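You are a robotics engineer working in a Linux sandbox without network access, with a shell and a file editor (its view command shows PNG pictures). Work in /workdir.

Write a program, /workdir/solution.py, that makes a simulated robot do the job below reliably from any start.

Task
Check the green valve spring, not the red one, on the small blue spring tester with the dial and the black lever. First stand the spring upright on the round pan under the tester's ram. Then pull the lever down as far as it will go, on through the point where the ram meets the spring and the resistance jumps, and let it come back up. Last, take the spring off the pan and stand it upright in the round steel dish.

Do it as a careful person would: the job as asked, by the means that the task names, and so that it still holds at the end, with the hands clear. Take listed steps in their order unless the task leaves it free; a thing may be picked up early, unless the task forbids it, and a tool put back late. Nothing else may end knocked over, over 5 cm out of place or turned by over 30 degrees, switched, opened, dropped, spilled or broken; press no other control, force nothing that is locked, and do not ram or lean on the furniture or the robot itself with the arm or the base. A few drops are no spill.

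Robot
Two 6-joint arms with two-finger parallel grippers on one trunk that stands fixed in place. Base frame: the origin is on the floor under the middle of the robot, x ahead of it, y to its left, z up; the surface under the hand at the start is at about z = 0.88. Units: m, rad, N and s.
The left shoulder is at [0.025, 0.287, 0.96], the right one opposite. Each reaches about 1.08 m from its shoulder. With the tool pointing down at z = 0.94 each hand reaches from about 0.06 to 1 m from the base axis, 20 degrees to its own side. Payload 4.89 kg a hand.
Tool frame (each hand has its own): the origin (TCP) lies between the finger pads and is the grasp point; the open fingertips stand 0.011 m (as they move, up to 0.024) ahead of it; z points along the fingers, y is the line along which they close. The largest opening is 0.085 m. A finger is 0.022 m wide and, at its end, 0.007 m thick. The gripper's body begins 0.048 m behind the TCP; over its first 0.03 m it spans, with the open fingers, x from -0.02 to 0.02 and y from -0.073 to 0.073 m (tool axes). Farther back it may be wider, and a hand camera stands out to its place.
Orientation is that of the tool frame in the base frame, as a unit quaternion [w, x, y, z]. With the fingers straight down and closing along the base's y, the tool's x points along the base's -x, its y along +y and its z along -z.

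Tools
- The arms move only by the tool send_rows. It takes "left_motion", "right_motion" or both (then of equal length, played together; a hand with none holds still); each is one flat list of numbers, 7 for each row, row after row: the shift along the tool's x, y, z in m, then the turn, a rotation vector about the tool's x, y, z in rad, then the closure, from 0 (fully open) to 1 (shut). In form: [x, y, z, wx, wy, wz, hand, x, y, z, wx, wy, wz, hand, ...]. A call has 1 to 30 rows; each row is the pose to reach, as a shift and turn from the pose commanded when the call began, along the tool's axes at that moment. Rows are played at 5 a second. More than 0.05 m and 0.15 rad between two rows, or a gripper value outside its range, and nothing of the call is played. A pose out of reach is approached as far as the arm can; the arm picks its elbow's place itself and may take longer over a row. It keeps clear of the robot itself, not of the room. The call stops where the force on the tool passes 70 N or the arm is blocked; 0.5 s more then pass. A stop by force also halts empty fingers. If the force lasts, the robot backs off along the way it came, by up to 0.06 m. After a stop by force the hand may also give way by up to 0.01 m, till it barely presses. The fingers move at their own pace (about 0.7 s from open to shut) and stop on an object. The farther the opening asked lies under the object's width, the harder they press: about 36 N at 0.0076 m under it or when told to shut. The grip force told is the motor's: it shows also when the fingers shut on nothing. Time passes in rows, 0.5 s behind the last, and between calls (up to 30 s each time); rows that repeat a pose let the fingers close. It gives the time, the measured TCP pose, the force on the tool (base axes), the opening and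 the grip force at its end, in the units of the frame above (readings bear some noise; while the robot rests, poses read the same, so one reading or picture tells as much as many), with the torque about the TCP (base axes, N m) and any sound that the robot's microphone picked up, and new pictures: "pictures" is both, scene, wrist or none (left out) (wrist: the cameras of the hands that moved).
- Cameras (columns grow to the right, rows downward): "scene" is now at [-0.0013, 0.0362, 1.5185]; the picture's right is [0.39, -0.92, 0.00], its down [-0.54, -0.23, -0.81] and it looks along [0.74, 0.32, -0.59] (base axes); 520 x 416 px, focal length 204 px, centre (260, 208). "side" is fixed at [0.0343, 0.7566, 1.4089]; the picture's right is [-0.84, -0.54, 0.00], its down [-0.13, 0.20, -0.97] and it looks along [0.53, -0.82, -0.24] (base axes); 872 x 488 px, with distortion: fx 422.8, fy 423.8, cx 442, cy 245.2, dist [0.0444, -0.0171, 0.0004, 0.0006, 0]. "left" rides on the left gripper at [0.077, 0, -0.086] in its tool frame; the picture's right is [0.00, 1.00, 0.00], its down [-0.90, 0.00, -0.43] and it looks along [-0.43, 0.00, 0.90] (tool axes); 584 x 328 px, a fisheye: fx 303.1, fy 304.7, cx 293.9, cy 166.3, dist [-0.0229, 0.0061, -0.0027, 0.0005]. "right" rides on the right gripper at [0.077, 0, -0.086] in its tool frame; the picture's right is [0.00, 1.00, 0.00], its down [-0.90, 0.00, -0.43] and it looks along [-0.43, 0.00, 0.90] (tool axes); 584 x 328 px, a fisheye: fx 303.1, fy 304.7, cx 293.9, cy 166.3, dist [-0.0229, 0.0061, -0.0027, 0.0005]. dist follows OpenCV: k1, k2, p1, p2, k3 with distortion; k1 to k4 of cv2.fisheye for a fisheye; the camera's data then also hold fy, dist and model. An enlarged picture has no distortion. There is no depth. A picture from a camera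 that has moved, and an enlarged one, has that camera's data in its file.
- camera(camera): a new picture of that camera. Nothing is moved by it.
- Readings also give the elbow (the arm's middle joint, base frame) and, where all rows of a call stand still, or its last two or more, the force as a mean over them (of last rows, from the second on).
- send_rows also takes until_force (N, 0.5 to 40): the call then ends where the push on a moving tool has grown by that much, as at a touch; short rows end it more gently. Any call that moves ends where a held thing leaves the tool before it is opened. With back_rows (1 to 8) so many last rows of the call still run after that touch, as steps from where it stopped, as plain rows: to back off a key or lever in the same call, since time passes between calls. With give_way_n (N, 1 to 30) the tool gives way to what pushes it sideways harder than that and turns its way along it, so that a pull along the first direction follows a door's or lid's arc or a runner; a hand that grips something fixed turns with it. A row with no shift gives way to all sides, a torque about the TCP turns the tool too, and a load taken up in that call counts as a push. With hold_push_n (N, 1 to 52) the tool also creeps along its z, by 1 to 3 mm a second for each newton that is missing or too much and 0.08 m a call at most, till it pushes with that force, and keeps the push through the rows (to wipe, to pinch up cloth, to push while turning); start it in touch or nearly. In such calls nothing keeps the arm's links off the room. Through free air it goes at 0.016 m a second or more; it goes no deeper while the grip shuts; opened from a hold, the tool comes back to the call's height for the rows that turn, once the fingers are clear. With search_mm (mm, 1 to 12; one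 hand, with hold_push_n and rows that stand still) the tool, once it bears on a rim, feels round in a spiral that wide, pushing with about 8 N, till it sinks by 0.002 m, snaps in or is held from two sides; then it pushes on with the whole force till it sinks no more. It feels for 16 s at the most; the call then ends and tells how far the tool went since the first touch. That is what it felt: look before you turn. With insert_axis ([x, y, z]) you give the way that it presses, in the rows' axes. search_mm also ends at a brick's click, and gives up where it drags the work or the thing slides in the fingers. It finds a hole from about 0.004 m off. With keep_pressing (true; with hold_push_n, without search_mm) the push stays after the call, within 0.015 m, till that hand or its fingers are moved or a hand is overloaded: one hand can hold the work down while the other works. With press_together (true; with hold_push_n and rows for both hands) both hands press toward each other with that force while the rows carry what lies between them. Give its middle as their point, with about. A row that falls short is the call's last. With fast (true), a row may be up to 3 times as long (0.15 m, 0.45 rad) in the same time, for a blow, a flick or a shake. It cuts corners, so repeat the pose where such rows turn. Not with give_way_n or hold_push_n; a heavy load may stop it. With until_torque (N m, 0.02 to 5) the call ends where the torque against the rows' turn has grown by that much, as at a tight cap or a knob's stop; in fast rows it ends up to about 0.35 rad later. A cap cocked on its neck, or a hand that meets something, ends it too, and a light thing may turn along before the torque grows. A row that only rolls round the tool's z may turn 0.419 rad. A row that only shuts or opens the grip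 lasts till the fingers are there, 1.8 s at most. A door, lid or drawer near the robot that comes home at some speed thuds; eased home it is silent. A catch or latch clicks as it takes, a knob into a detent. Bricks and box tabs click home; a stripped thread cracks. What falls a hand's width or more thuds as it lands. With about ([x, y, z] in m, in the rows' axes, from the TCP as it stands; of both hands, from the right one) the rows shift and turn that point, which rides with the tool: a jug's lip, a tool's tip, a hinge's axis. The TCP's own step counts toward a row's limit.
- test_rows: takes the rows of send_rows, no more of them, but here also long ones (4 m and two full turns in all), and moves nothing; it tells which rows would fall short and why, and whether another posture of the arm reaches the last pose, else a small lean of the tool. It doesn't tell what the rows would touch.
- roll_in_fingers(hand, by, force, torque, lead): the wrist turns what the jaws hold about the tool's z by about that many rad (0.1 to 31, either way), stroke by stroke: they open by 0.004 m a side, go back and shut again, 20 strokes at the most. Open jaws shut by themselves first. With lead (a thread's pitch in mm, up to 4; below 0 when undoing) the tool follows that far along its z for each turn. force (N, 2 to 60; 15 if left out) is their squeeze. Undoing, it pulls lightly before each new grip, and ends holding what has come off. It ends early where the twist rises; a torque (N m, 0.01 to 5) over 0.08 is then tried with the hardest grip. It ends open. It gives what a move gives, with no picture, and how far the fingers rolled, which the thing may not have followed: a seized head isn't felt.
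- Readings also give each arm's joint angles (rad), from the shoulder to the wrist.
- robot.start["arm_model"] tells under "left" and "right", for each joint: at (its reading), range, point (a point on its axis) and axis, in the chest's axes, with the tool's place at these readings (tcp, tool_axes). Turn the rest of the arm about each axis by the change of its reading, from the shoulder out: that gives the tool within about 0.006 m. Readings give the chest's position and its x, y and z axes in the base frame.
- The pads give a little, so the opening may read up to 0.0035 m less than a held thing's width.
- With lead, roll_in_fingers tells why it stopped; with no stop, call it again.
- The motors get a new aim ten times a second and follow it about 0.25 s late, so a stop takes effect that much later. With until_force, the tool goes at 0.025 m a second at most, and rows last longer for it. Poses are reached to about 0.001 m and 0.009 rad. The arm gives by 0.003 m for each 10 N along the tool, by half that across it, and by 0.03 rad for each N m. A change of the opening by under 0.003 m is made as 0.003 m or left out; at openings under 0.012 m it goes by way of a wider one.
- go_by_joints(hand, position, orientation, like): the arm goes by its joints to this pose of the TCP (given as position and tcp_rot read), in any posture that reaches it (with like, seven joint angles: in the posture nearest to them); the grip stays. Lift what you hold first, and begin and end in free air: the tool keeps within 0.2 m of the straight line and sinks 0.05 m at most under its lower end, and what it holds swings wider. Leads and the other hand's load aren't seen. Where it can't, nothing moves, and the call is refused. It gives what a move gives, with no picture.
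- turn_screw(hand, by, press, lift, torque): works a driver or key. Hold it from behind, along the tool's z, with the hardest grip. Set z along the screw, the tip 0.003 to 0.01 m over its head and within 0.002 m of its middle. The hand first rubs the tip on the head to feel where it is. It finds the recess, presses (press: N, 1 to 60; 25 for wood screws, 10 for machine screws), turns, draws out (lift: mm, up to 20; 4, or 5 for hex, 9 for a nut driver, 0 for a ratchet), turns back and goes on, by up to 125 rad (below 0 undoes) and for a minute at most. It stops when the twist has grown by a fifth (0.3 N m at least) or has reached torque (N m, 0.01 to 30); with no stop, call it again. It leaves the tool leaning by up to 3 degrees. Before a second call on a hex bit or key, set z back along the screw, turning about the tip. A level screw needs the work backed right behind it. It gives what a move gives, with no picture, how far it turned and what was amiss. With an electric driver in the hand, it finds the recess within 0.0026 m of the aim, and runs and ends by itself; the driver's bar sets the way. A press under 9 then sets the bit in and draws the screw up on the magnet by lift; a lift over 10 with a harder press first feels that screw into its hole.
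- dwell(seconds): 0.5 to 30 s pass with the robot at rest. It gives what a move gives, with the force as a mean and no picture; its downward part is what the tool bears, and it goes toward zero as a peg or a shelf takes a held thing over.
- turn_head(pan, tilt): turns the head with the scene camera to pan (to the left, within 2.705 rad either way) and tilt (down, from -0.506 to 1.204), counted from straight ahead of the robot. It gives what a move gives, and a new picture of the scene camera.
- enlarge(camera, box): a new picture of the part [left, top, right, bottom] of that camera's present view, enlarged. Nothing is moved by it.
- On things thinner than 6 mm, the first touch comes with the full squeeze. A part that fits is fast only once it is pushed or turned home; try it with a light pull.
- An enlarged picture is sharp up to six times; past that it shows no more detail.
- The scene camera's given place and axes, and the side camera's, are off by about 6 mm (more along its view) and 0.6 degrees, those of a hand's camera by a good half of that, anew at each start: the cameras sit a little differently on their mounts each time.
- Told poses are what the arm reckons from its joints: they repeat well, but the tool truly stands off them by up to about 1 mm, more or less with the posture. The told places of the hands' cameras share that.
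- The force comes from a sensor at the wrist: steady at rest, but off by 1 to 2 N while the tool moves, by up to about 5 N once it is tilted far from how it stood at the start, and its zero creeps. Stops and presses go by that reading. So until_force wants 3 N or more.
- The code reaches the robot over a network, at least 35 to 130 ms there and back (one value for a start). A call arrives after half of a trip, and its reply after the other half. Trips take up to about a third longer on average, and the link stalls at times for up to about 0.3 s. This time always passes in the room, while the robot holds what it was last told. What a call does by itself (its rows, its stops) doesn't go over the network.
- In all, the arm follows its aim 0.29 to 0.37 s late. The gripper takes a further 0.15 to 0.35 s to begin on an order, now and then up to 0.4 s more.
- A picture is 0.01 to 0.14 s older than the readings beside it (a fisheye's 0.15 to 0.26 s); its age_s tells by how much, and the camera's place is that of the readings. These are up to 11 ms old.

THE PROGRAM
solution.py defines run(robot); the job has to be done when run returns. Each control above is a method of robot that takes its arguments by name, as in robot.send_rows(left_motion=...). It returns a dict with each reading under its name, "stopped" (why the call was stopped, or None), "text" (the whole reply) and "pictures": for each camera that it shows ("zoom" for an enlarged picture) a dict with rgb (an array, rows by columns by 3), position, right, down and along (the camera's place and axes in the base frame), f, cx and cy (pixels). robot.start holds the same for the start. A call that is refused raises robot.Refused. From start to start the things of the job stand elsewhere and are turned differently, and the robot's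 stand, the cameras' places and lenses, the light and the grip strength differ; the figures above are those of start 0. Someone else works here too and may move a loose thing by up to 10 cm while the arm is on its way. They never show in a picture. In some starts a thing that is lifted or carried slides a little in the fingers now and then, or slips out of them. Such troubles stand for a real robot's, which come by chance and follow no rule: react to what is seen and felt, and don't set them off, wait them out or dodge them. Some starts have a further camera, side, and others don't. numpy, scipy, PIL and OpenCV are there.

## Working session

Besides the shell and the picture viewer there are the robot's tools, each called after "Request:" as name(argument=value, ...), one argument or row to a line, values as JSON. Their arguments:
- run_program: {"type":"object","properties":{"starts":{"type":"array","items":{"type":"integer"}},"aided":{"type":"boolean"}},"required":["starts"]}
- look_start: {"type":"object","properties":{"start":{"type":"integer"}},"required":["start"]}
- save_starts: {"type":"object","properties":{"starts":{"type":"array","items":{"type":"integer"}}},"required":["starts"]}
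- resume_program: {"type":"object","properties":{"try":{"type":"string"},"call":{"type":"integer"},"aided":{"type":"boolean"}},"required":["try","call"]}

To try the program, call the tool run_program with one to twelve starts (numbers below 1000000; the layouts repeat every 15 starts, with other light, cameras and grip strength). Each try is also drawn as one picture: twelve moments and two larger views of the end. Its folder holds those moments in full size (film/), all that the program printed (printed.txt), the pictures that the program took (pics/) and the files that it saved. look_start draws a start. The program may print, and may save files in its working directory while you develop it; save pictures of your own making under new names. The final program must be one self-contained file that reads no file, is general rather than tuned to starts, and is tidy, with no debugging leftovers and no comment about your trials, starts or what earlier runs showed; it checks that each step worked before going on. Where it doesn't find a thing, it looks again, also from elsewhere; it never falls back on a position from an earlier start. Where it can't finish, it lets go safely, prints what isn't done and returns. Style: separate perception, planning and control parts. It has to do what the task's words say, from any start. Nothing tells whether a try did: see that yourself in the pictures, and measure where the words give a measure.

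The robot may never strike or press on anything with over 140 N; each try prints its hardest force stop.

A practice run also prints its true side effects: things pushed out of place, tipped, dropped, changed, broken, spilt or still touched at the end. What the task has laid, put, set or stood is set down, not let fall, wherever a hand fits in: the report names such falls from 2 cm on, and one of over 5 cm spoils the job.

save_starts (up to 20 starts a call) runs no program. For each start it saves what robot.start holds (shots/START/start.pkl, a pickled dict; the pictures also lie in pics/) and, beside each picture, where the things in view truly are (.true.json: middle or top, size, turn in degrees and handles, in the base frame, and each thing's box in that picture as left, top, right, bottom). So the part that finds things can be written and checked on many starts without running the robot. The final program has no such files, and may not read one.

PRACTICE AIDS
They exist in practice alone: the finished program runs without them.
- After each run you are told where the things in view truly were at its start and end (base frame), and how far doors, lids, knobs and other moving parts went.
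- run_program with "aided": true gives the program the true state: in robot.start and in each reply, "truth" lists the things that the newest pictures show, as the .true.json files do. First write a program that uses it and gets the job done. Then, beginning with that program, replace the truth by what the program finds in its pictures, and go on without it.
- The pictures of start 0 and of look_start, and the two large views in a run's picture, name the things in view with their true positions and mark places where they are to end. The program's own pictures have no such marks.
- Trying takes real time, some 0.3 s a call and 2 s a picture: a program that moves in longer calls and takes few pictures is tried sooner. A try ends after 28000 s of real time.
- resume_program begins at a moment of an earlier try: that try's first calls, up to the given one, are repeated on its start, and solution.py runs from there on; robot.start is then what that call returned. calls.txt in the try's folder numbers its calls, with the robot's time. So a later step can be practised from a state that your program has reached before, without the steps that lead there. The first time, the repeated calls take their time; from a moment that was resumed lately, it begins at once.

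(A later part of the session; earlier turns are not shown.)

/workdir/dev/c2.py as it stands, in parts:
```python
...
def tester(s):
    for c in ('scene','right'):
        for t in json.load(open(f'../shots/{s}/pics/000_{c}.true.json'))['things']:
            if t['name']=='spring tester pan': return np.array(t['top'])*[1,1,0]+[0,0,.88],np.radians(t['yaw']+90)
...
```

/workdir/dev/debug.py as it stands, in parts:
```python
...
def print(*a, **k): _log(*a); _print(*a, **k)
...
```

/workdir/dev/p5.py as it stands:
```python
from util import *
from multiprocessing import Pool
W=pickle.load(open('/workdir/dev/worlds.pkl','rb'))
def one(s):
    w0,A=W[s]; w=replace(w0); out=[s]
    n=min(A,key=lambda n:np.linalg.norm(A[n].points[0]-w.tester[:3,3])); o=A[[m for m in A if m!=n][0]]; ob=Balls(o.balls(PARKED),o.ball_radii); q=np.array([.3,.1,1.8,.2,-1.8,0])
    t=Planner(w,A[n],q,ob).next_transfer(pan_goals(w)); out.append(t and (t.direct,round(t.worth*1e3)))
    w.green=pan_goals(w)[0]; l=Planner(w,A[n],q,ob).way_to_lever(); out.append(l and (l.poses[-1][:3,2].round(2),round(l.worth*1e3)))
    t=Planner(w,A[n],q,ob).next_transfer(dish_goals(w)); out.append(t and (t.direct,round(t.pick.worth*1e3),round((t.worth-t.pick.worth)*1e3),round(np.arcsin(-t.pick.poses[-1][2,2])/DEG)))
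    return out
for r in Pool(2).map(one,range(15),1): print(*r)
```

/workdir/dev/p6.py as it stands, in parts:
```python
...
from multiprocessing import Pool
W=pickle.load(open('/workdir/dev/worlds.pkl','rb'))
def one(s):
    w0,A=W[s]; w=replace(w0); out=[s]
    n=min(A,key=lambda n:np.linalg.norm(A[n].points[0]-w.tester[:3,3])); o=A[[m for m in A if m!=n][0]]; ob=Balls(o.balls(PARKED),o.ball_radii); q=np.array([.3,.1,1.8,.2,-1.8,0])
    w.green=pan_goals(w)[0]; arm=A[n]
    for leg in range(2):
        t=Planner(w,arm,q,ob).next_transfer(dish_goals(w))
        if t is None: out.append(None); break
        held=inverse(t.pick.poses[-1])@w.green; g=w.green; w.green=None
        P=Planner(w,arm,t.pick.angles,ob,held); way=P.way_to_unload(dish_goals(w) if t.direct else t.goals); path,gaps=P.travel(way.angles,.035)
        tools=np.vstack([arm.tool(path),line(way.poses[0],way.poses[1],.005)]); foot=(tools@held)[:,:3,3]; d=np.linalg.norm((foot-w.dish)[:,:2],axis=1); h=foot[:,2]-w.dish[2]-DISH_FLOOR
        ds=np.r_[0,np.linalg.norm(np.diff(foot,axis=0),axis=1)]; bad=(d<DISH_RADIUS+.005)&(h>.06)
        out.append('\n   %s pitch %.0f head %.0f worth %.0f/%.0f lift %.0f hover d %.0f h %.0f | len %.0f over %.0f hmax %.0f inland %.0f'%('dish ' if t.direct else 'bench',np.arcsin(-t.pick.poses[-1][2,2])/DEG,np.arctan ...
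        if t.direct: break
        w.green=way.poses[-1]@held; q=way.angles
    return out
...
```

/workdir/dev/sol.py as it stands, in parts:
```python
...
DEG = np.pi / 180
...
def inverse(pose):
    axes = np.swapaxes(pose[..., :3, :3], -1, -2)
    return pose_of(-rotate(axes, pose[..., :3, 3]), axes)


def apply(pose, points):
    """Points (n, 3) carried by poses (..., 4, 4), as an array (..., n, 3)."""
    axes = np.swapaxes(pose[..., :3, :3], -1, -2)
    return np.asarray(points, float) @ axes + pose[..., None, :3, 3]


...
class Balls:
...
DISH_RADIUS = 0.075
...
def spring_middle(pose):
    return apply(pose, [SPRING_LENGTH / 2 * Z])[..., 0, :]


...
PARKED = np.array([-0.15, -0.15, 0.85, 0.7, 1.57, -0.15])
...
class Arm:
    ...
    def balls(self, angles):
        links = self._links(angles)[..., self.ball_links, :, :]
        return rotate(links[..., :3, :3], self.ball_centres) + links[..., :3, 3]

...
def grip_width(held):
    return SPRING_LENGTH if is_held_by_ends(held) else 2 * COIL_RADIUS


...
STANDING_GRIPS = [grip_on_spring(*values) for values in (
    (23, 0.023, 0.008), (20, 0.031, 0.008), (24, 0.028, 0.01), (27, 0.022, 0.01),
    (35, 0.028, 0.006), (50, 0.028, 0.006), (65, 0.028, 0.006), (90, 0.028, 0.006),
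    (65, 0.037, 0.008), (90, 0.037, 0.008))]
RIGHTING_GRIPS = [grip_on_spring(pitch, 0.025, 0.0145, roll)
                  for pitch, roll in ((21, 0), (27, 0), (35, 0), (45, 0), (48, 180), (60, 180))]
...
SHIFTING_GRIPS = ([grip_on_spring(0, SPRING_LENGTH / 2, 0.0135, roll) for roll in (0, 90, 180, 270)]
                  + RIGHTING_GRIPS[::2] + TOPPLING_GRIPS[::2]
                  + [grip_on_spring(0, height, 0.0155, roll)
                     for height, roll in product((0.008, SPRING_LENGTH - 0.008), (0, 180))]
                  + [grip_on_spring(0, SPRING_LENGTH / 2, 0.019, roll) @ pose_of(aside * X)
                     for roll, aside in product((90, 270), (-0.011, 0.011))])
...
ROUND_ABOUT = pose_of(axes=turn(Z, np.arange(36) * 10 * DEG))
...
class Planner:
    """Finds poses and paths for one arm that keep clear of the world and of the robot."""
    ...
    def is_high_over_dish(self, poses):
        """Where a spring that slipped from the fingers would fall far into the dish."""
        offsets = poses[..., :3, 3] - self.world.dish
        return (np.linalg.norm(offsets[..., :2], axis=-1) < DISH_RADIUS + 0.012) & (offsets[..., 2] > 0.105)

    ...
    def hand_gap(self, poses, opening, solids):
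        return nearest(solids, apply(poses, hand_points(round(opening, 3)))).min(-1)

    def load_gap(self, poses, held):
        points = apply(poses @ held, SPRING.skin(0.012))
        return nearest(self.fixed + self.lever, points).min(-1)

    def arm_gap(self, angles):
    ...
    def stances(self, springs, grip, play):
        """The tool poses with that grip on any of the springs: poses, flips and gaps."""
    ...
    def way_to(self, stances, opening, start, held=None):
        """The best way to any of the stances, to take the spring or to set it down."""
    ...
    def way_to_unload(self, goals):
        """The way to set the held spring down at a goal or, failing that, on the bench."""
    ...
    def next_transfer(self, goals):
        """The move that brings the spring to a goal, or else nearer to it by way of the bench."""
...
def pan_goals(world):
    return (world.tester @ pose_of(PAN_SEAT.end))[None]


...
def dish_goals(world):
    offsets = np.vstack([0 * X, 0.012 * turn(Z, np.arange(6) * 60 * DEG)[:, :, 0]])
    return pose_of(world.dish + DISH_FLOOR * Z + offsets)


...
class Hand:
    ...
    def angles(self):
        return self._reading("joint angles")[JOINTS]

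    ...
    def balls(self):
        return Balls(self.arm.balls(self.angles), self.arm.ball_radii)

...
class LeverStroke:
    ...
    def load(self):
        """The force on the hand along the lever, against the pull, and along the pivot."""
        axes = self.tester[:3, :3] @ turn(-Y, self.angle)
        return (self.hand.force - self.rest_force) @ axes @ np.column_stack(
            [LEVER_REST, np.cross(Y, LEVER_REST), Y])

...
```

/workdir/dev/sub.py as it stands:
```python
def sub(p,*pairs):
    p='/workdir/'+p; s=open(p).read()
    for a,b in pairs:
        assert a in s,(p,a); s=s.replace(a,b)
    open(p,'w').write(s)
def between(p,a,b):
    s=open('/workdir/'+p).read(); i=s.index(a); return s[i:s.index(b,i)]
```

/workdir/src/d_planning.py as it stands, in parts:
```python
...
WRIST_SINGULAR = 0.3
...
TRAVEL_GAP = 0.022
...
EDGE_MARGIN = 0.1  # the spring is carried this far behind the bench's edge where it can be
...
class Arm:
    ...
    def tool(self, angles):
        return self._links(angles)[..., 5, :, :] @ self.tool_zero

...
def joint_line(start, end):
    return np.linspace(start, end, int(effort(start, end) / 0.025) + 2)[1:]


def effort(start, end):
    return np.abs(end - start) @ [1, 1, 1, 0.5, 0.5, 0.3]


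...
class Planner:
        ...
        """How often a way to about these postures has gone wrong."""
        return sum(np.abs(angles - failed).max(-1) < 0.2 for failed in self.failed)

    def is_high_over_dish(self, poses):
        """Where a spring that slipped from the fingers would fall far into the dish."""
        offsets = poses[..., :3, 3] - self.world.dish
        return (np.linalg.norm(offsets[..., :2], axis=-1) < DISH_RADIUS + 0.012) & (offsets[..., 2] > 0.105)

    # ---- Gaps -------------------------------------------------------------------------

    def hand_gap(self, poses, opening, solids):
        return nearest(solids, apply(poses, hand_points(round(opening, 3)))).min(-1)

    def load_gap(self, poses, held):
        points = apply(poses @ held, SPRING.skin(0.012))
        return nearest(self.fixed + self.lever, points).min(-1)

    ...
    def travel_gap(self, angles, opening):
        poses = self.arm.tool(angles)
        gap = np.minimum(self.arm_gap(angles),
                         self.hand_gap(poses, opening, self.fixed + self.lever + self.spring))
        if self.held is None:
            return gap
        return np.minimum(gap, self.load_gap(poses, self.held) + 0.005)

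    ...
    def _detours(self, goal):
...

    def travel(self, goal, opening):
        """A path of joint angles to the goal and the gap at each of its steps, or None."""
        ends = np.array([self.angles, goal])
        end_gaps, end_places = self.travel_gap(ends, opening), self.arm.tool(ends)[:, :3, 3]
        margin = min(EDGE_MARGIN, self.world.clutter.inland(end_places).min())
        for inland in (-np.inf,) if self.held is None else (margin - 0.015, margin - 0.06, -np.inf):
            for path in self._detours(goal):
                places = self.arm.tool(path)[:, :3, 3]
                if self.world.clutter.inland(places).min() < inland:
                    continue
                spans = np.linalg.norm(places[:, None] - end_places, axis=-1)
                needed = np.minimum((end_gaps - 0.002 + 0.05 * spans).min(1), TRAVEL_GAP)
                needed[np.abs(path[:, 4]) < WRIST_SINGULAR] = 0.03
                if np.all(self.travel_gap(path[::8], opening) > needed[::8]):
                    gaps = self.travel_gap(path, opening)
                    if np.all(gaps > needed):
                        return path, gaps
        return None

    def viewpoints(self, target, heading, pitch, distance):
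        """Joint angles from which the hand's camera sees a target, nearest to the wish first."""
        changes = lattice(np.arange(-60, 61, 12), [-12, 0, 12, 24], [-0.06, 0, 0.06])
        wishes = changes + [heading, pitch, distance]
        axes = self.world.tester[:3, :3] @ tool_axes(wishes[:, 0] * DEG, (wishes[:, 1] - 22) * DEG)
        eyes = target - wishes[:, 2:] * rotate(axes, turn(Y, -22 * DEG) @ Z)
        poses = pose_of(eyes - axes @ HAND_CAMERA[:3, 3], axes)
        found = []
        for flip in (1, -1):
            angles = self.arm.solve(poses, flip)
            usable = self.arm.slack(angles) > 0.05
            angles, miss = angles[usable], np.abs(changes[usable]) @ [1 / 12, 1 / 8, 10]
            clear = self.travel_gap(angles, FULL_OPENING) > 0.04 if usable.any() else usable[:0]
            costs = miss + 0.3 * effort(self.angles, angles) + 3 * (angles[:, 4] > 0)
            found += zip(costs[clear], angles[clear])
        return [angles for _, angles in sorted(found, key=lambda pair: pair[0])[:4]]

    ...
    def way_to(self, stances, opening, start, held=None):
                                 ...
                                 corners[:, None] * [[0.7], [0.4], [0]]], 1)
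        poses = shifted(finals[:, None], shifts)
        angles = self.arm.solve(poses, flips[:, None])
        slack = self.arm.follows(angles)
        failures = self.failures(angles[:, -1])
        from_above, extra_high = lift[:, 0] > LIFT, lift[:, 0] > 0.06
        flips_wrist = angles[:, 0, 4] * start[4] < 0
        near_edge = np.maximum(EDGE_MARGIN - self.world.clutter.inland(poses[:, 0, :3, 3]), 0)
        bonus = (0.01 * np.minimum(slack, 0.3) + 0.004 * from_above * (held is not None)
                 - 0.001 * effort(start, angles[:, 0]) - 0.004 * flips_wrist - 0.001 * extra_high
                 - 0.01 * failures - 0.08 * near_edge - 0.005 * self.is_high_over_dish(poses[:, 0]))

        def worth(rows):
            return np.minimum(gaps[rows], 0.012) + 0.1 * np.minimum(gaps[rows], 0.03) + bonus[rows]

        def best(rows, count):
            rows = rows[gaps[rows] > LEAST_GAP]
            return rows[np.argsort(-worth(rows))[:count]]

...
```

```bash
cd /workdir/dev; cat > p7.py <<'EOF'
from util import *
W=pickle.load(open('/workdir/dev/worlds.pkl','rb'))
for s in map(int,sys.argv[1:]):
    w0,A=W[s]; w=replace(w0)
    n=min(A,key=lambda n:np.linalg.norm(A[n].points[0]-w.tester[:3,3])); o=A[[m for m in A if m!=n][0]]; ob=Balls(o.balls(PARKED),o.ball_radii); q=np.array([.3,.1,1.8,.2,-1.8,0])
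    w.green=pan_goals(w)[0]; arm=A[n]; P=Planner(w,arm,q,ob); grip=STANDING_GRIPS[1]
    print(s,n,'dish in tester frame',apply(inverse(w.tester),[w.dish])[0])
    for name,goals,held in (('pick',w.green[None],None),('put',dish_goals(w),inverse(grip))):
        st=P.stances(goals,grip,.022); hd=np.round(np.arctan2(st[0][:,1,2],st[0][:,0,2])/DEG,-1)
        for h in sorted(set(hd)):
            way=P.way_to([x[hd==h] for x in st],.056,q,held)
            if way: print('  ',name,h,'gap %.1f worth %.1f q5 %.1f'%(st[2][hd==h].max()*1e3,way.worth*1e3,way.angles[4]),'hover',(way.poses[0][:3,3]-w.dish).round(3),P.is_high_over_dish(way.poses[0]))
EOF
python p7.py 0 4 6 2
```

```text
0 left dish in tester frame [-0.156   0.0893  0.    ]
   pick -70.0 gap 6.9 worth -3.1 q5 0.4 hover [ 0.128 -0.012  0.181] False
   pick -60.0 gap 6.9 worth 3.4 q5 -0.5 hover [ 0.114 -0.018  0.181] False
   pick -50.0 gap 6.9 worth 5.2 q5 -0.7 hover [ 0.103 -0.027  0.181] False
   pick -40.0 gap 6.9 worth 5.7 q5 -0.9 hover [ 0.092 -0.037  0.181] False
   pick -30.0 gap 6.9 worth 6.2 q5 -1.1 hover [ 0.084 -0.049  0.181] False
   pick -20.0 gap 6.9 worth 6.5 q5 -1.4 hover [ 0.078 -0.062  0.181] False
   pick -10.0 gap 6.9 worth 6.6 q5 -1.7 hover [ 0.074 -0.075  0.181] False
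   pick -0.0 gap 6.9 worth 6.3 q5 -2.0 hover [ 0.035 -0.09   0.124] False
   pick 10.0 gap 6.9 worth -4.8 q5 2.2 hover [ 0.074 -0.104  0.181] False
   pick 20.0 gap 6.9 worth -3.5 q5 2.5 hover [ 0.077 -0.118  0.181] False
   put -100.0 gap 4.4 worth 4.4 q5 0.7 hover [0.018 0.1   0.09 ] False
   put -90.0 gap 4.4 worth 3.2 q5 0.6 hover [0.    0.101 0.09 ] False
   put -80.0 gap 4.4 worth 2.3 q5 0.5 hover [-0.018  0.1    0.09 ] False
   put -70.0 gap 4.8 worth 2.0 q5 0.4 hover [-0.029  0.085  0.09 ] False
   put -60.0 gap 5.8 worth 7.8 q5 -0.3 hover [-0.045  0.077  0.09 ] False
   put -50.0 gap 4.8 worth 7.5 q5 -0.4 hover [-0.059  0.067  0.09 ] False
   put -40.0 gap 4.4 worth 8.8 q5 -0.5 hover [-0.072  0.055  0.09 ] False
   put -30.0 gap 4.4 worth 9.6 q5 -0.8 hover [-0.082  0.04   0.09 ] False
   put -20.0 gap 4.4 worth 10.1 q5 -1.2 hover [-0.089  0.024  0.09 ] False
   put -10.0 gap 4.8 worth 11.2 q5 -1.6 hover [-0.088  0.018  0.09 ] False
   put 0.0 gap 5.8 worth 12.5 q5 -2.0 hover [-0.089  0.     0.09 ] False
   put 10.0 gap 4.8 worth 6.5 q5 -2.2 hover [-0.051 -0.011  0.123] True
4 right dish in tester frame [-0.1659  0.0128  0.    ]
   pick -20.0 gap 6.9 worth -3.6 q5 2.4 hover [0.088 0.015 0.181] False
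   pick -10.0 gap 6.9 worth 0.4 q5 -2.2 hover [0.085 0.001 0.181] True
   pick -0.0 gap 6.9 worth 1.2 q5 -2.0 hover [ 0.046 -0.013  0.124] True
   pick 10.0 gap 6.9 worth 6.4 q5 -1.7 hover [ 0.084 -0.028  0.181] False
   pick 20.0 gap 6.9 worth 6.2 q5 -1.4 hover [ 0.088 -0.042  0.181] False
   pick 30.0 gap 6.9 worth 6.0 q5 -1.1 hover [ 0.061 -0.073  0.124] False
   pick 40.0 gap 6.9 worth 5.7 q5 -0.9 hover [ 0.073 -0.091  0.124] False
   pick 50.0 gap 6.9 worth 5.1 q5 -0.6 hover [ 0.088 -0.106  0.124] False
   pick 60.0 gap 6.9 worth -2.3 q5 0.5 hover [ 0.124 -0.086  0.181] False
   pick 70.0 gap 6.9 worth -3.0 q5 0.4 hover [ 0.137 -0.092  0.181] False
   put 0.0 gap 5.8 worth 12.5 q5 -2.2 hover [-0.089  0.     0.09 ] False
   put 10.0 gap 4.8 worth 11.7 q5 -1.9 hover [-0.088 -0.018  0.09 ] False
   put 20.0 gap 4.4 worth 11.2 q5 -1.5 hover [-0.083 -0.035  0.09 ] False
   put 30.0 gap 4.4 worth 10.8 q5 -1.2 hover [-0.082 -0.04   0.09 ] False
   put 40.0 gap 4.4 worth 10.5 q5 -0.9 hover [-0.072 -0.055  0.09 ] False
   put 50.0 gap 4.8 worth 10.8 q5 -0.7 hover [-0.059 -0.067  0.09 ] False
   put 60.0 gap 5.8 worth 10.1 q5 -0.5 hover [-0.045 -0.077  0.09 ] False
   put 70.0 gap 4.8 worth 7.5 q5 -0.4 hover [-0.029 -0.085  0.09 ] False
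   put 80.0 gap 4.4 worth 1.8 q5 0.4 hover [-0.018 -0.1    0.09 ] False
   put 90.0 gap 4.4 worth 2.3 q5 0.4 hover [ 0.    -0.101  0.09 ] False
   put 100.0 gap 4.4 worth -1.8 q5 0.5 hover [ 0.011 -0.063  0.123] True
   put 110.0 gap 4.8 worth -1.5 q5 0.5 hover [ 0.005 -0.019  0.121] True
   put 120.0 gap 4.4 worth -1.1 q5 0.7 hover [ 0.004 -0.027  0.121] True
6 right dish in tester frame [-0.2156  0.1348  0.    ]
   pick -60.0 gap 6.9 worth -4.7 q5 2.4 hover [ 0.009 -0.18   0.181] False
   pick -50.0 gap 6.9 worth 5.5 q5 -2.1 hover [-0.003 -0.189  0.181] False
   pick -40.0 gap 6.9 worth 5.3 q5 -1.7 hover [-0.012 -0.2    0.181] False
   pick -30.0 gap 6.9 worth 4.6 q5 -1.3 hover [-0.019 -0.213  0.181] False
   pick -20.0 gap 6.9 worth 4.0 q5 -0.9 hover [-0.024 -0.226  0.181] False
   pick -10.0 gap 6.9 worth 3.7 q5 -0.6 hover [-0.027 -0.24   0.181] False
   pick 0.0 gap 6.9 worth 1.7 q5 -0.4 hover [-0.027 -0.255  0.181] False
   pick 10.0 gap 6.9 worth -4.9 q5 0.4 hover [-0.061 -0.279  0.124] False
   pick 20.0 gap 6.9 worth -4.2 q5 0.4 hover [-0.02  -0.283  0.181] False
   put -150.0 gap 4.4 worth -1.8 q5 1.9 hover [0.015 0.016 0.121] True
   put -140.0 gap 4.4 worth 3.2 q5 2.0 hover [0.066 0.065 0.09 ] False
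   put -20.0 gap 4.4 worth 9.0 q5 -2.2 hover [-0.089  0.024  0.09 ] False
   put -10.0 gap 4.8 worth 9.8 q5 -1.9 hover [-0.088  0.018  0.09 ] False
   put 0.0 gap 5.8 worth 6.4 q5 -1.4 hover [-0.052  0.     0.123] True
   put 10.0 gap 4.8 worth 4.6 q5 -0.9 hover [-0.051 -0.011  0.123] True
   put 20.0 gap 4.4 worth 3.3 q5 -0.6 hover [-0.054 -0.011  0.123] True
   put 30.0 gap 4.4 worth 1.9 q5 -0.5 hover [-0.021 -0.005  0.121] True
   put 40.0 gap 4.4 worth 5.2 q5 -0.4 hover [-0.066 -0.065  0.09 ] False
   put 50.0 gap 4.8 worth 0.8 q5 0.5 hover [-0.053 -0.078  0.09 ] False
   put 60.0 gap 5.8 worth 3.1 q5 0.5 hover [-0.045 -0.077  0.09 ] False
   put 70.0 gap 4.8 worth 3.2 q5 0.6 hover [-0.029 -0.085  0.09 ] False
   put 80.0 gap 4.4 worth -0.7 q5 0.7 hover [-0.011 -0.063  0.123] True
2 right dish in tester frame [-0.1652  0.0639  0.    ]
   pick -10.0 gap 6.9 worth -4.5 q5 2.3 hover [ 0.084 -0.05   0.181] False
   pick -0.0 gap 6.9 worth 5.6 q5 -2.1 hover [ 0.082 -0.064  0.181] False
   pick 10.0 gap 6.9 worth 6.4 q5 -1.8 hover [ 0.047 -0.085  0.124] False
   pick 20.0 gap 6.9 worth 6.5 q5 -1.5 hover [ 0.052 -0.105  0.124] False
   pick 30.0 gap 6.9 worth 6.2 q5 -1.2 hover [ 0.061 -0.124  0.124] False
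   pick 40.0 gap 6.9 worth 5.8 q5 -1.0 hover [ 0.073 -0.141  0.124] False
   pick 50.0 gap 6.9 worth -3.3 q5 0.8 hover [ 0.112 -0.127  0.181] False
   pick 60.0 gap 6.9 worth -1.6 q5 0.6 hover [ 0.124 -0.136  0.181] False
   pick 70.0 gap 6.9 worth -2.7 q5 0.4 hover [ 0.137 -0.142  0.181] False
   put 10.0 gap 4.8 worth 11.4 q5 -2.1 hover [-0.088 -0.018  0.09 ] False
   put 20.0 gap 4.4 worth 11.2 q5 -1.8 hover [-0.083 -0.035  0.09 ] False
   put 30.0 gap 4.4 worth 11.2 q5 -1.5 hover [-0.076 -0.051  0.09 ] False
   put 40.0 gap 4.4 worth 11.2 q5 -1.2 hover [-0.072 -0.055  0.09 ] False
   put 50.0 gap 4.8 worth 11.4 q5 -0.9 hover [-0.059 -0.067  0.09 ] False
   put 60.0 gap 5.8 worth 12.1 q5 -0.7 hover [-0.045 -0.077  0.09 ] False
   put 70.0 gap 4.8 worth 9.5 q5 -0.5 hover [-0.029 -0.085  0.09 ] False
   put 90.0 gap 4.4 worth 1.9 q5 0.4 hover [ 0.    -0.101  0.09 ] False
   put 100.0 gap 4.4 worth -2.5 q5 0.4 hover [ 0.005 -0.053  0.123] True
   put 110.0 gap 4.8 worth -1.5 q5 0.4 hover [ 0.016 -0.05   0.123] True
```

```bash
cd /workdir; python - <<'EOF'
import sys; sys.path.insert(0,'dev')
from sub import *
sub('src/d_planning.py',
(between('src/d_planning.py','    def is_high_over_dish','    # ---- Gaps'),
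'''    def fall_risk(self, places):
        """From 0 to 1: how likely a spring let slip at each place is to fall far into the dish."""
        offsets = places - self.world.dish
        over = np.interp(np.linalg.norm(offsets[..., :2], axis=-1), [DISH_RADIUS, 0.12], [1, 0])
        return over * np.interp(offsets[..., 2], [0.095, 0.125, 0.2], [0, 0.7, 1])

'''),
('''        bonus = (0.01 * np.minimum(slack, 0.3)''','''        risk = self.fall_risk(poses[:, :8, :3, 3]).mean(1)
        if held is not None:
            carry = np.linspace(self.arm.tool(start)[:3, 3], poses[:, 0, :3, 3], 8)
            risk += self.fall_risk(carry).mean(0)
        bonus = (0.01 * np.minimum(slack, 0.3)'''),
('''0.005 * self.is_high_over_dish(poses[:, 0]))''','''0.02 * risk)'''))
EOF
./build.sh; cd dev; timeout 570 python p6.py
```

```text
0 
   dish  pitch 20 head 0 worth 6/3 lift 42 hover d 82 h 42 | len 297 over 116 hmax 111 inland 127
1 
   dish  pitch 20 head 60 worth 7/13 lift 42 hover d 82 h 42 | len 265 over 0 hmax 0 inland 158
2 
   dish  pitch 20 head 60 worth 6/10 lift 42 hover d 82 h 42 | len 245 over 44 hmax 79 inland 159
3 
   dish  pitch 20 head 60 worth 7/12 lift 42 hover d 82 h 42 | len 301 over 4 hmax 76 inland 124
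4 
   dish  pitch 20 head 60 worth 5/4 lift 42 hover d 82 h 42 | len 267 over 27 hmax 71 inland 159
5 
   dish  pitch 20 head -0 worth 7/11 lift 42 hover d 82 h 42 | len 272 over 8 hmax 61 inland 184
6 
   dish  pitch 20 head -10 worth 6/6 lift 42 hover d 82 h 42 | len 336 over 65 hmax 83 inland 91
7 
   dish  pitch 20 head 60 worth 7/12 lift 42 hover d 82 h 42 | len 283 over 8 hmax 76 inland 144
8 
   dish  pitch 20 head 60 worth 7/12 lift 42 hover d 82 h 42 | len 276 over 0 hmax 0 inland 217
9 
   dish  pitch 20 head 60 worth 7/11 lift 42 hover d 82 h 42 | len 366 over 0 hmax 0 inland 89
10 
   dish  pitch 20 head 60 worth 7/13 lift 42 hover d 82 h 42 | len 272 over 0 hmax 0 inland 199
11 
   dish  pitch 20 head 60 worth 7/13 lift 42 hover d 82 h 42 | len 316 over 0 hmax 0 inland 150
12 
   dish  pitch 20 head 60 worth 7/13 lift 42 hover d 82 h 42 | len 267 over 0 hmax 0 inland 121
13 
   dish  pitch 20 head 60 worth 7/13 lift 42 hover d 82 h 42 | len 323 over 0 hmax 0 inland 136
14 
   dish  pitch 20 head 70 worth 7/12 lift 42 hover d 82 h 42 | len 362 over 0 hmax 0 inland 104
```

```bash
cd /workdir; python - <<'EOF'
import sys; sys.path.insert(0,'dev')
from sub import *
sub('src/d_planning.py',
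(between('src/d_planning.py','    def travel(self, goal, opening):','    def viewpoints'),
'''    def _hazard(self, path):
        """Ranks paths for a carried spring: by nearness to the bench's edge, then by exposure."""
        places = self.arm.tool(path)[:, :3, 3]
        inland = self.world.clutter.inland(places)
        shortfall = min(EDGE_MARGIN, inland[0], inland[-1]) - inland.min()
        strides = np.linalg.norm(np.diff(places, axis=0), axis=1)
        exposure = strides @ (1 + 4 * self.fall_risk(places[1:]))
        exposure += 0.15 * effort(path[:-1], path[1:]).sum()
        return np.digitize(shortfall, [0.015, 0.06]), exposure

    def travel(self, goal, opening):
        """A path of joint angles to the goal and the gap at each of its steps, or None."""
        ends = np.array([self.angles, goal])
        end_gaps, end_places = self.travel_gap(ends, opening), self.arm.tool(ends)[:, :3, 3]
        paths = self._detours(goal)
        for path in paths if self.held is None else sorted(paths, key=self._hazard):
            spans = np.linalg.norm(self.arm.tool(path)[:, None, :3, 3] - end_places, axis=-1)
            needed = np.minimum((end_gaps - 0.002 + 0.05 * spans).min(1), TRAVEL_GAP)
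            needed[np.abs(path[:, 4]) < WRIST_SINGULAR] = 0.03
            if np.all(self.travel_gap(path[::8], opening) > needed[::8]):
                gaps = self.travel_gap(path, opening)
                if np.all(gaps > needed):
                    return path, gaps
        return None

'''),
('''    return np.linspace(start, end, int(effort(start, end) / 0.025) + 2)[1:]''','''    return np.linspace(start, end, int(effort(start, end) / 0.025) + 2)[1:]'''))
EOF
./build.sh; cd dev; sed -i 's/path,gaps=P.travel(way.angles,.035)/t0=time.process_time(); path,gaps=P.travel(way.angles,.035); out.append("%.1fs n%d gap %.0f"%(time.process_time()-t0,len(path),1e3*gaps.min()))/' p6.py; timeout 570 python p6.py
```

```text
0 0.2s n45 gap 20 
   dish  pitch 20 head 0 worth 6/3 lift 42 hover d 82 h 42 | len 297 over 116 hmax 111 inland 127
1 0.2s n22 gap 20 
   dish  pitch 20 head 60 worth 7/13 lift 42 hover d 82 h 42 | len 265 over 0 hmax 0 inland 158
2 0.2s n48 gap 20 
   dish  pitch 20 head 60 worth 6/10 lift 42 hover d 82 h 42 | len 270 over 0 hmax 0 inland 159
3 0.2s n53 gap 20 
   dish  pitch 20 head 60 worth 7/12 lift 42 hover d 82 h 42 | len 320 over 0 hmax 0 inland 124
4 0.2s n39 gap 20 
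   dish  pitch 20 head 60 worth 5/4 lift 42 hover d 82 h 42 | len 267 over 27 hmax 71 inland 159
5 0.2s n48 gap 20 
   dish  pitch 20 head -0 worth 7/11 lift 42 hover d 82 h 42 | len 272 over 8 hmax 61 inland 184
6 0.2s n49 gap 20 
   dish  pitch 20 head -10 worth 6/6 lift 42 hover d 82 h 42 | len 336 over 65 hmax 83 inland 91
7 0.2s n52 gap 20 
   dish  pitch 20 head 60 worth 7/12 lift 42 hover d 82 h 42 | len 304 over 0 hmax 0 inland 144
8 0.2s n39 gap 20 
   dish  pitch 20 head 60 worth 7/12 lift 42 hover d 82 h 42 | len 276 over 0 hmax 0 inland 217
9 0.2s n53 gap 20 
   dish  pitch 20 head 60 worth 7/11 lift 42 hover d 82 h 42 | len 380 over 0 hmax 0 inland 89
10 0.2s n34 gap 20 
   dish  pitch 20 head 60 worth 7/13 lift 42 hover d 82 h 42 | len 272 over 0 hmax 0 inland 199
11 0.2s n29 gap 20 
   dish  pitch 20 head 60 worth 7/13 lift 42 hover d 82 h 42 | len 316 over 0 hmax 0 inland 150
12 0.2s n23 gap 20 
   dish  pitch 20 head 60 worth 7/13 lift 42 hover d 82 h 42 | len 267 over 0 hmax 0 inland 121
13 0.2s n25 gap 20 
   dish  pitch 20 head 60 worth 7/13 lift 42 hover d 82 h 42 | len 323 over 0 hmax 0 inland 136
14 0.2s n37 gap 20 
   dish  pitch 20 head 70 worth 7/12 lift 42 hover d 82 h 42 | len 374 over 0 hmax 0 inland 104
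```

```bash
cd /workdir/dev; cat > p8.py <<'EOF'
from util import *
W=pickle.load(open('/workdir/dev/worlds.pkl','rb'))
s=int(sys.argv[1]); w0,A=W[s]; w=replace(w0)
n=min(A,key=lambda n:np.linalg.norm(A[n].points[0]-w.tester[:3,3])); o=A[[m for m in A if m!=n][0]]; ob=Balls(o.balls(PARKED),o.ball_radii); q=np.array([.3,.1,1.8,.2,-1.8,0])
w.green=pan_goals(w)[0]; arm=A[n]
t=Planner(w,arm,q,ob).next_transfer(dish_goals(w)); held=inverse(t.pick.poses[-1])@w.green; w.green=None
P=Planner(w,arm,t.pick.angles,ob,held); way=P.way_to_unload(dish_goals(w))
print(t.pick.poses[0][:3,3]-w.dish,way.poses[0][:3,3]-w.dish,t.pick.angles,way.angles,[spring_middle(r)-w.dish for r in w.reds])
paths=list(P._detours(way.angles))
for i in sorted(range(len(paths)),key=lambda i:P._hazard(paths[i]))[:12]:
    p=paths[i]; T=arm.tool(p); print(i,P._hazard(p),len(p),'arm %.0f hand %.0f load %.0f'%(1e3*P.arm_gap(p).min(),1e3*P.hand_gap(T,.035,P.fixed+P.lever).min(),1e3*P.load_gap(T,held).min()),'zmax',(T[:,2,3].max()-w.dish[2]).round(3))
EOF
python p8.py 0; python p8.py 6
```

```text
[ 0.0727 -0.0898  0.1811] [-0.0895 -0.      0.0897] [ 0.4661  0.2629  1.6532 -0.0403 -2.001   0.1678] [ 0.4428 -0.047   2.2706  0.27   -1.9854  0.1609] [array([-0.0487, -0.299 ,  0.0242])]
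0 (np.int64(0), np.float64(0.7922631234485781)) 45 arm 45 hand 31 load 15 zmax 0.179
1 (np.int64(0), np.float64(0.8027411789721762)) 49 arm 45 hand 31 load 15 zmax 0.181
6 (np.int64(0), np.float64(0.9072451181791619)) 50 arm 38 hand 31 load 15 zmax 0.181
2 (np.int64(0), np.float64(1.0143836043386671)) 50 arm 45 hand 31 load 15 zmax 0.181
3 (np.int64(0), np.float64(1.0292680645792267)) 56 arm 45 hand 31 load 15 zmax 0.221
172 (np.int64(0), np.float64(1.0386681439474663)) 97 arm 30 hand 10 load 15 zmax 0.181
9 (np.int64(0), np.float64(1.0587725948838118)) 50 arm 38 hand 31 load 15 zmax 0.181
5 (np.int64(0), np.float64(1.2029965771491633)) 56 arm 45 hand 31 load 15 zmax 0.221
159 (np.int64(0), np.float64(1.2236253214657733)) 119 arm 37 hand 8 load 15 zmax 0.221
100 (np.int64(0), np.float64(1.2662487320459404)) 127 arm 45 hand 11 load 15 zmax 0.331
53 (np.int64(0), np.float64(1.3259921917021467)) 108 arm 31 hand 9 load 15 zmax 0.181
10 (np.int64(0), np.float64(1.3518616121011993)) 61 arm 41 hand 31 load 15 zmax 0.261
[-0.0025 -0.1893  0.1811] [-0.0879  0.0176  0.0897] [-0.2319 -0.1365  2.0788 -0.0343 -2.0935  0.2113] [ 0.1281 -0.315   2.4667  0.2167 -1.8548  0.1065] [array([-0.2563, -0.2321,  0.0242]), array([0.3851, 0.0728, 0.018 ])]
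0 (np.int64(0), np.float64(0.6588043433170877)) 49 arm 20 hand 31 load 15 zmax 0.179
1 (np.int64(0), np.float64(0.6674410106929505)) 53 arm 20 hand 31 load 15 zmax 0.181
6 (np.int64(0), np.float64(0.6739534045407792)) 51 arm 14 hand 31 load 15 zmax 0.181
172 (np.int64(0), np.float64(0.7102898010322283)) 89 arm 20 hand 11 load 9 zmax 0.181
3 (np.int64(0), np.float64(0.8499339475646893)) 60 arm 20 hand 31 load 15 zmax 0.221
9 (np.int64(0), np.float64(0.8684324897616178)) 51 arm 14 hand 31 load 15 zmax 0.181
177 (np.int64(0), np.float64(0.9006285810105121)) 82 arm 20 hand 31 load 15 zmax 0.261
2 (np.int64(0), np.float64(0.9047087258188733)) 52 arm 20 hand 31 load 15 zmax 0.181
107 (np.int64(0), np.float64(0.9167005226459302)) 150 arm -39 hand 28 load 12 zmax 0.213
10 (np.int64(0), np.float64(1.0245113322850483)) 64 arm 20 hand 31 load 15 zmax 0.261
5 (np.int64(0), np.float64(1.0460368263832458)) 60 arm 20 hand 31 load 15 zmax 0.221
75 (np.int64(0), np.float64(1.101578003883734)) 151 arm -18 hand -18 load -22 zmax 0.221
```

```bash
cd /workdir; python - <<'EOF'
import sys; sys.path.insert(0,'dev')
from sub import *
sub('src/d_planning.py',
('''0.08 * near_edge - 0.02 * risk)''','''0.08 * near_edge - 0.02 * risk - 0.02 * hovers[:, 2])'''))
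EOF
./build.sh; cd dev; timeout 570 python p6.py | grep -v "^[0-9]" ; timeout 300 python p5.py
```

```text
   dish  pitch 20 head 0 worth 5/2 lift 42 hover d 82 h 42 | len 297 over 116 hmax 111 inland 127
   dish  pitch 20 head 60 worth 6/12 lift 42 hover d 82 h 42 | len 265 over 0 hmax 0 inland 158
   dish  pitch 20 head 60 worth 6/10 lift 42 hover d 82 h 42 | len 270 over 0 hmax 0 inland 159
   dish  pitch 20 head 60 worth 7/11 lift 42 hover d 82 h 42 | len 320 over 0 hmax 0 inland 124
   dish  pitch 20 head 60 worth 5/8 lift 42 hover d 82 h 42 | len 227 over 0 hmax 0 inland 159
   dish  pitch 20 head -0 worth 6/11 lift 42 hover d 82 h 42 | len 272 over 8 hmax 61 inland 184
   dish  pitch 20 head -10 worth 5/8 lift 42 hover d 82 h 42 | len 287 over 0 hmax 0 inland 91
   dish  pitch 20 head 60 worth 7/11 lift 42 hover d 82 h 42 | len 304 over 0 hmax 0 inland 144
   dish  pitch 20 head 60 worth 6/12 lift 42 hover d 82 h 42 | len 276 over 0 hmax 0 inland 217
   dish  pitch 20 head 60 worth 6/10 lift 42 hover d 82 h 42 | len 380 over 0 hmax 0 inland 89
   dish  pitch 20 head 60 worth 6/12 lift 42 hover d 82 h 42 | len 272 over 0 hmax 0 inland 199
   dish  pitch 20 head 60 worth 6/12 lift 42 hover d 82 h 42 | len 316 over 0 hmax 0 inland 150
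   dish  pitch 20 head 60 worth 6/12 lift 42 hover d 82 h 42 | len 267 over 0 hmax 0 inland 121
   dish  pitch 20 head 60 worth 6/12 lift 42 hover d 82 h 42 | len 323 over 0 hmax 0 inland 136
   dish  pitch 20 head 70 worth 6/11 lift 42 hover d 82 h 42 | len 374 over 0 hmax 0 inland 104
0 (True, 18) (array([-0.13, -0.78, -0.61]), 36) (True, 5, 2, 20)
1 (True, 19) (array([-0.13,  0.78, -0.61]), 35) (True, 6, 12, 20)
2 (True, 19) (array([-0.13,  0.79, -0.61]), 35) (True, 6, 10, 20)
3 (True, 19) (array([-0.13,  0.78, -0.61]), 33) (True, 7, 11, 20)
4 (True, 16) (array([-0.12,  0.79, -0.61]), 33) (True, 5, 8, 20)
5 (True, 20) (array([-0.13, -0.78, -0.61]), 36) (True, 6, 11, 20)
6 (True, 14) (array([ 0.77,  0.62, -0.14]), 28) (True, 5, 8, 20)
7 (True, 16) (array([-0.13,  0.78, -0.61]), 33) (True, 7, 11, 20)
8 (True, 9) (array([-0.13,  0.78, -0.61]), 35) (True, 6, 12, 20)
9 (True, 18) (array([ 0.06,  0.66, -0.75]), 30) (True, 6, 10, 20)
10 (True, 19) (array([-0.13,  0.78, -0.61]), 35) (True, 6, 12, 20)
11 (True, 20) (array([-0.13,  0.78, -0.61]), 35) (True, 6, 12, 20)
12 (False, 26) (array([-0.13,  0.78, -0.61]), 35) (True, 6, 12, 20)
13 (True, 18) (array([-0.13,  0.78, -0.61]), 35) (True, 6, 12, 20)
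14 (True, 20) (array([-0.13,  0.78, -0.61]), 35) (True, 6, 11, 20)
```

```bash
cd /workdir; python - <<'EOF'
import sys; sys.path.insert(0,'dev')
from sub import *
sub('src/d_planning.py',
(between('src/d_planning.py','        offsets = places - self.world.dish','    # ---- Gaps'),
'''        x, y, height = np.moveaxis(places - self.world.dish, -1, 0)
        over = np.interp(np.hypot(x, y) - 0.4 * height, [0.03, 0.07], [1, 0])
        return over * np.interp(height, [0.095, 0.125, 0.2], [0, 0.7, 1])

'''))
EOF
./build.sh; cd dev; timeout 570 python p6.py | grep -v "^[0-9]" ; sed -n '/def way_to(/,/def way_to_unload/p' ../src/d_planning.py
```

```text
   dish  pitch 20 head 0 worth 4/7 lift 42 hover d 82 h 42 | len 248 over 69 hmax 73 inland 127
   dish  pitch 20 head 60 worth 6/12 lift 42 hover d 82 h 42 | len 265 over 0 hmax 0 inland 158
   dish  pitch 20 head 60 worth 6/10 lift 42 hover d 82 h 42 | len 245 over 44 hmax 79 inland 159
   dish  pitch 20 head 60 worth 7/11 lift 42 hover d 82 h 42 | len 320 over 0 hmax 0 inland 124
   dish  pitch 20 head 60 worth 5/8 lift 42 hover d 82 h 42 | len 227 over 0 hmax 0 inland 159
   dish  pitch 20 head -0 worth 6/11 lift 42 hover d 82 h 42 | len 272 over 8 hmax 61 inland 184
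   dish  pitch 20 head -10 worth 5/8 lift 42 hover d 82 h 42 | len 287 over 0 hmax 0 inland 91
   dish  pitch 20 head 60 worth 7/11 lift 42 hover d 82 h 42 | len 304 over 0 hmax 0 inland 144
   dish  pitch 20 head 60 worth 6/12 lift 42 hover d 82 h 42 | len 276 over 0 hmax 0 inland 217
   dish  pitch 20 head 60 worth 6/10 lift 42 hover d 82 h 42 | len 380 over 0 hmax 0 inland 89
   dish  pitch 20 head 60 worth 6/12 lift 42 hover d 82 h 42 | len 272 over 0 hmax 0 inland 199
   dish  pitch 20 head 60 worth 6/12 lift 42 hover d 82 h 42 | len 316 over 0 hmax 0 inland 150
   dish  pitch 20 head 60 worth 6/12 lift 42 hover d 82 h 42 | len 267 over 0 hmax 0 inland 121
   dish  pitch 20 head 60 worth 6/12 lift 42 hover d 82 h 42 | len 323 over 0 hmax 0 inland 136
   dish  pitch 20 head 70 worth 6/11 lift 42 hover d 82 h 42 | len 374 over 0 hmax 0 inland 104
    def way_to(self, stances, opening, start, held=None):
        """The best way to any of the stances, to take the spring or to set it down."""
        finals, flips, gaps = (np.repeat(values, len(APPROACHES), axis=0) for values in stances)
        lift, back, level_back, rise = np.tile(APPROACHES, (len(stances[0]), 1)).T[..., None]
        corners = lift * Z
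        hovers = corners + rise * Z - finals[:, :3, 2] * (back + level_back * (X + Y))
        shifts = np.concatenate([np.linspace(hovers, corners, 8, axis=1),
                                 corners[:, None] * [[0.7], [0.4], [0]]], 1)
        poses = shifted(finals[:, None], shifts)
        angles = self.arm.solve(poses, flips[:, None])
        slack = self.arm.follows(angles)
        failures = self.failures(angles[:, -1])
        from_above, extra_high = lift[:, 0] > LIFT, lift[:, 0] > 0.06
        flips_wrist = angles[:, 0, 4] * start[4] < 0
        near_edge = np.maximum(EDGE_MARGIN - self.world.clutter.inland(poses[:, 0, :3, 3]), 0)
        risk = self.fall_risk(poses[:, :8, :3, 3]).mean(1)
        if held is not None:
            carry = np.linspace(self.arm.tool(start)[:3, 3], poses[:, 0, :3, 3], 8)
            risk += self.fall_risk(carry).mean(0)
        bonus = (0.01 * np.minimum(slack, 0.3) + 0.004 * from_above * (held is not None)
                 - 0.001 * effort(start, angles[:, 0]) - 0.004 * flips_wrist - 0.001 * extra_high
                 - 0.01 * failures - 0.08 * near_edge - 0.02 * risk - 0.02 * hovers[:, 2])

        def worth(rows):
            return np.minimum(gaps[rows], 0.012) + 0.1 * np.minimum(gaps[rows], 0.03) + bonus[rows]

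        def best(rows, count):
            rows = rows[gaps[rows] > LEAST_GAP]
            return rows[np.argsort(-worth(rows))[:count]]

        usable = (slack > 0) & (np.linalg.norm(hovers, axis=1) > 0.075) & (failures < 2)
        rows = best(np.flatnonzero(usable), 300)
        gaps[rows] = np.minimum(gaps[rows], self.arm_gap(angles[rows][:, ::5]).min(-1) - 0.008)
        if held is not None:
            rows = best(rows, 150)
            gaps[rows] = np.minimum(gaps[rows], 2 * self.load_gap(poses[rows, :8], held).min(-1))
        rows = best(rows, 32)
        hand_gaps = self.hand_gap(poses[rows], opening, self.fixed + self.lever)
        gaps[rows] = np.minimum(gaps[rows], hand_gaps.min(-1)) * (hand_gaps[:, 0] > 0.015)
        return next((Way(poses[row, [0, 7, -1]], angles[row, 0], opening, worth(row))
                     for row in best(rows, 1)), None)

    def way_to_unload(self, goals):
```

```bash
cd /workdir; python - <<'EOF'
import sys; sys.path.insert(0,'dev')
from sub import *
sub('src/d_planning.py',
(between('src/d_planning.py','        if held is not None:\n            rows = best(rows, 150)','        return next((Way'),
'''        rows, solids = best(rows, 150), self.fixed + self.lever
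        gaps[rows] *= self.hand_gap(poses[rows, 0], opening, solids) > 0.015
        if held is not None:
            gaps[rows] = np.minimum(gaps[rows], 2 * self.load_gap(poses[rows, :8], held).min(-1))
        rows = best(rows, 40)
        gaps[rows] = np.minimum(gaps[rows], self.hand_gap(poses[rows], opening, solids).min(-1))
'''))
EOF
./build.sh; cd dev; cat p3.py; cat ../build.sh
```

```text
from util import *
from multiprocessing import Pool
W=pickle.load(open('/workdir/dev/worlds.pkl','rb'))
def case(a):
    run,s,k=a; rng=np.random.default_rng(k+1000*s); w0,A=W[run]; w=replace(w0)
    name=min(A,key=lambda n:np.linalg.norm(A[n].points[0]-w.tester[:3,3])); names=[name]+[n for n in A if n!=name]
    while True:
        todish=rng.random()<.5; a=w0.dish if todish else w0.green[:3,3]
        p=a+(w.tester@[-.08,0,0,1]-[*a,1])[:3]*rng.random()+[*rng.normal(0,.06,2),0]
        st=rng.choice([0,1,1,1,2])
        if k>=100: st=1; todish=True; p=w0.dish+[*rng.uniform(-.05,.05,2),0]
        if k>=100 and np.linalg.norm(p-w0.dish)<.025: continue
        g=resting_poses(np.array([*p[:2],rng.uniform(0,6.28),st*np.pi/2]),w.tester,w.supports())
        pts=apply(g,np.vstack([SPRING.skin(.005)]))
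        if nearest(w.obstacles(),pts).min()>-.0015 and apply(inverse(w.tester),[p])[0][0]>-.345: break
    w.green=g; goals=dish_goals(w) if todish else pan_goals(w); log=[]; t=time.time(); q=np.array([.3,.1,1.8,.2,-1.8,0])
    failed={n:[] for n in A}; held=None
    def fail(n,way): failed[n].append(A[n].solve(way.poses[-1],A[n].flip_of(way.angles)))
    for i in range(12):
        if held is None:
            for n in names:
                o=A[[m for m in A if m!=n][0]]; pl=Planner(w,A[n],q,Balls(o.balls(PARKED),o.ball_radii),None,failed[n]); tr=pl.next_transfer(goals)
                if tr: break
            if not tr: log.append('NONE'); break
            if not pl.travel(tr.pick.angles,tr.pick.opening): log.append('np'); fail(n,tr.pick); continue
            held=between_fingers(inverse(tr.pick.poses[-1])@w.green); log.append(n[0]+('E' if is_held_by_ends(held) else '')+'%d'%(tr.pick.opening*1e3))
            w.green=None; q=tr.pick.angles; tg=tr.goals
        pl=Planner(w,A[n],q,pl.robot[0],held,failed[n]); way=pl.way_to_unload(tg)
        if not way: log.append('NOUNLOAD'); break
        if not pl.travel(way.angles,grip_width(held)): log.append('np2'); fail(n,way); tg=goals; continue
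        log[-1]+='x'*int(way.angles[4]*q[4]<0)
        w.green=way.poses[-1]@held; q=way.angles; held=None
        if (is_in_dish(w) if todish else is_on_pan(w)): log.append('ok'); break
    return s,k,st,apply(inverse(w.tester),[spring_middle(g)])[0].round(3),int(np.arctan2(g[1,2],g[0,2])/DEG),todish,log,round(time.time()-t),g
if __name__=='__main__':
    with Pool(os.cpu_count()) as P: R=P.map(case,[(s,s,k) for s in range(15) for k in range(int(sys.argv[1]))] if sys.argv[1].isdigit() else [(s,s,k) for s,k in eval(sys.argv[1])],1)
    for r in R:
        if r[6][-1]!='ok' or len(sys.argv)>2: print(*r[:-1])
    from collections import Counter
    print(Counter(len(r[6])-1 if r[6][-1]=='ok' else r[6][-1] for r in R),np.percentile([r[7] for r in R],[50,90,100]))
    pickle.dump(R,open('/tmp/p3.pkl' if sys.argv[1].isdigit() else '/tmp/p3b.pkl','wb'))
#!/bin/sh
cat src/a_*.py src/b_*.py src/c_*.py $(ls src/d_*.py src/e_*.py src/f_*.py 2>/dev/null) > dev/sol.py
```

```bash
cd /workdir; nproc; mkdir -p /tmp/old && cat dev/src_023/[a-e]_*.py > /tmp/old/sol.py && cp dev/util.py dev/p3.py /tmp/old/; cd dev; (time python p3.py 8) > /tmp/p3new.txt 2>&1; cat /tmp/p3new.txt
```

```text
2
3 2 0 [-0.077 -0.054  0.029] 0 False ['NONE'] 2
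4 1 1 [-0.162 -0.026  0.032] -148 True ['NONE'] 10
12 6 1 [-0.084 -0.36   0.018] 129 False ['NONE'] 11
14 3 2 [-0.027  0.083  0.029] 101 True ['NONE'] 11
Counter({1: 52, 2: 51, 3: 8, 'NONE': 4, 6: 2, 7: 1, 5: 1, 4: 1}) [ 5. 10. 31.]

real	5m32.588s
user	10m38.845s
sys	0m15.613s
```

```bash
cd /tmp/old; (time python p3.py "[(3,2),(4,1),(12,6),(14,3)]" v) 2>&1 | tail -12
```

```text
3 2 0 [-0.077 -0.054  0.029] 0 False ['NONE'] 3
4 1 1 [-0.162 -0.026  0.032] -148 True ['NONE'] 8
12 6 1 [-0.084 -0.36   0.018] 129 False ['NONE'] 9
14 3 2 [-0.027  0.083  0.029] 101 True ['NONE'] 9
Counter({'NONE': 4}) [8.5 9.  9. ]

real	0m17.941s
user	0m27.122s
sys	0m1.977s
```

```bash
cd /workdir/dev; (time python p3.py "[(s,k) for s in range(15) for k in range(100,104)]") 2>&1 | tail -22
```

```text
1 102 1 [-0.203  0.182  0.032] 38 True ['NONE'] 16
3 100 1 [-0.184  0.103  0.032] -176 True ['NONE'] 10
4 103 1 [-0.203  0.021  0.032] -143 True ['NONE'] 10
10 101 1 [-0.099  0.231  0.032] 0 True ['NONE'] 11
11 100 1 [-0.172  0.27   0.032] -161 True ['NONE'] 10
14 100 1 [-0.198  0.214  0.032] -98 True ['NONE'] 11
Counter({2: 44, 1: 6, 'NONE': 6, 3: 4}) [ 6. 10. 18.]

real	3m24.434s
user	6m25.253s
sys	0m14.354s
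```

```bash
cd /workdir/dev; cat > p9.py <<'EOF'
from util import *
W=pickle.load(open('/workdir/dev/worlds.pkl','rb'))
R=pickle.load(open('/tmp/p3b.pkl','rb'))
for r in R:
    s,k,g=r[0],r[1],r[-1]; w0,A=W[s]; w=replace(w0); w.green=g
    off=(spring_middle(g)-w.dish)[:2]; ax=g[:2,2]; al=off@ax; side=off[0]*ax[1]-off[1]*ax[0]
    if r[6][-1]=='ok': continue
    n=min(A,key=lambda n:np.linalg.norm(A[n].points[0]-w.tester[:3,3])); o=A[[m for m in A if m!=n][0]]; ob=Balls(o.balls(PARKED),o.ball_radii); q=np.array([.3,.1,1.8,.2,-1.8,0])
    P=Planner(w,A[n],q,ob); out=[]
    for i,grip in enumerate(RIGHTING_GRIPS+SHIFTING_GRIPS):
        f=(g@ROUND_ABOUT@grip); f=f[(np.abs(f[:,2,1])<.1)&(f[:,2,2]<-.1)]
        if not len(f): out.append(-99); continue
        wd=grip_width(inverse(grip))
        out.append(round(1e3*np.minimum(P.hand_gap(f,wd+.01,P.fixed),P.hand_gap(f,wd,P.fixed)).max()))
    print(s,k,'along %.0f side %.0f'%(al*1e3,side*1e3),out)
EOF
python p9.py
```

```text
1 102 along -24 side -29 [-3, -3, -3, -2, -2, -1, -3, -2, -3, -2, -3, -3, -2, -3, -3, -3, -3, -3, 2, 2, -1, 0, 0, -1]
3 100 along -24 side -30 [-3, -3, -3, -2, -2, -2, -3, -2, -3, -2, -3, -3, -2, -3, -3, -3, -2, -2, 1, 1, -1, -1, -1, -1]
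4 103 along 25 side 29 [-2, -2, -3, -3, -3, -3, -3, -2, -3, -2, -2, -3, -3, -3, -3, -2, 2, 2, -3, -3, -1, -1, -1, -1]
10 101 along 24 side -30 [-3, -3, -3, -3, -3, -3, -3, -2, -3, -2, -3, -3, -3, -3, -3, -2, 1, 1, -2, -2, -1, -1, -1, -1]
11 100 along -14 side 39 [-3, -3, -3, -3, -3, -3, -3, -2, -3, -2, -3, -3, -3, -2, -3, -3, -3, -3, -2, -2, 3, 1, 1, 3]
14 100 along -19 side -34 [-3, -3, -3, -3, -3, -3, -3, -2, -3, -2, -3, -3, -3, -3, -3, -3, -2, -2, -2, -2, 0, 1, 1, 0]
```

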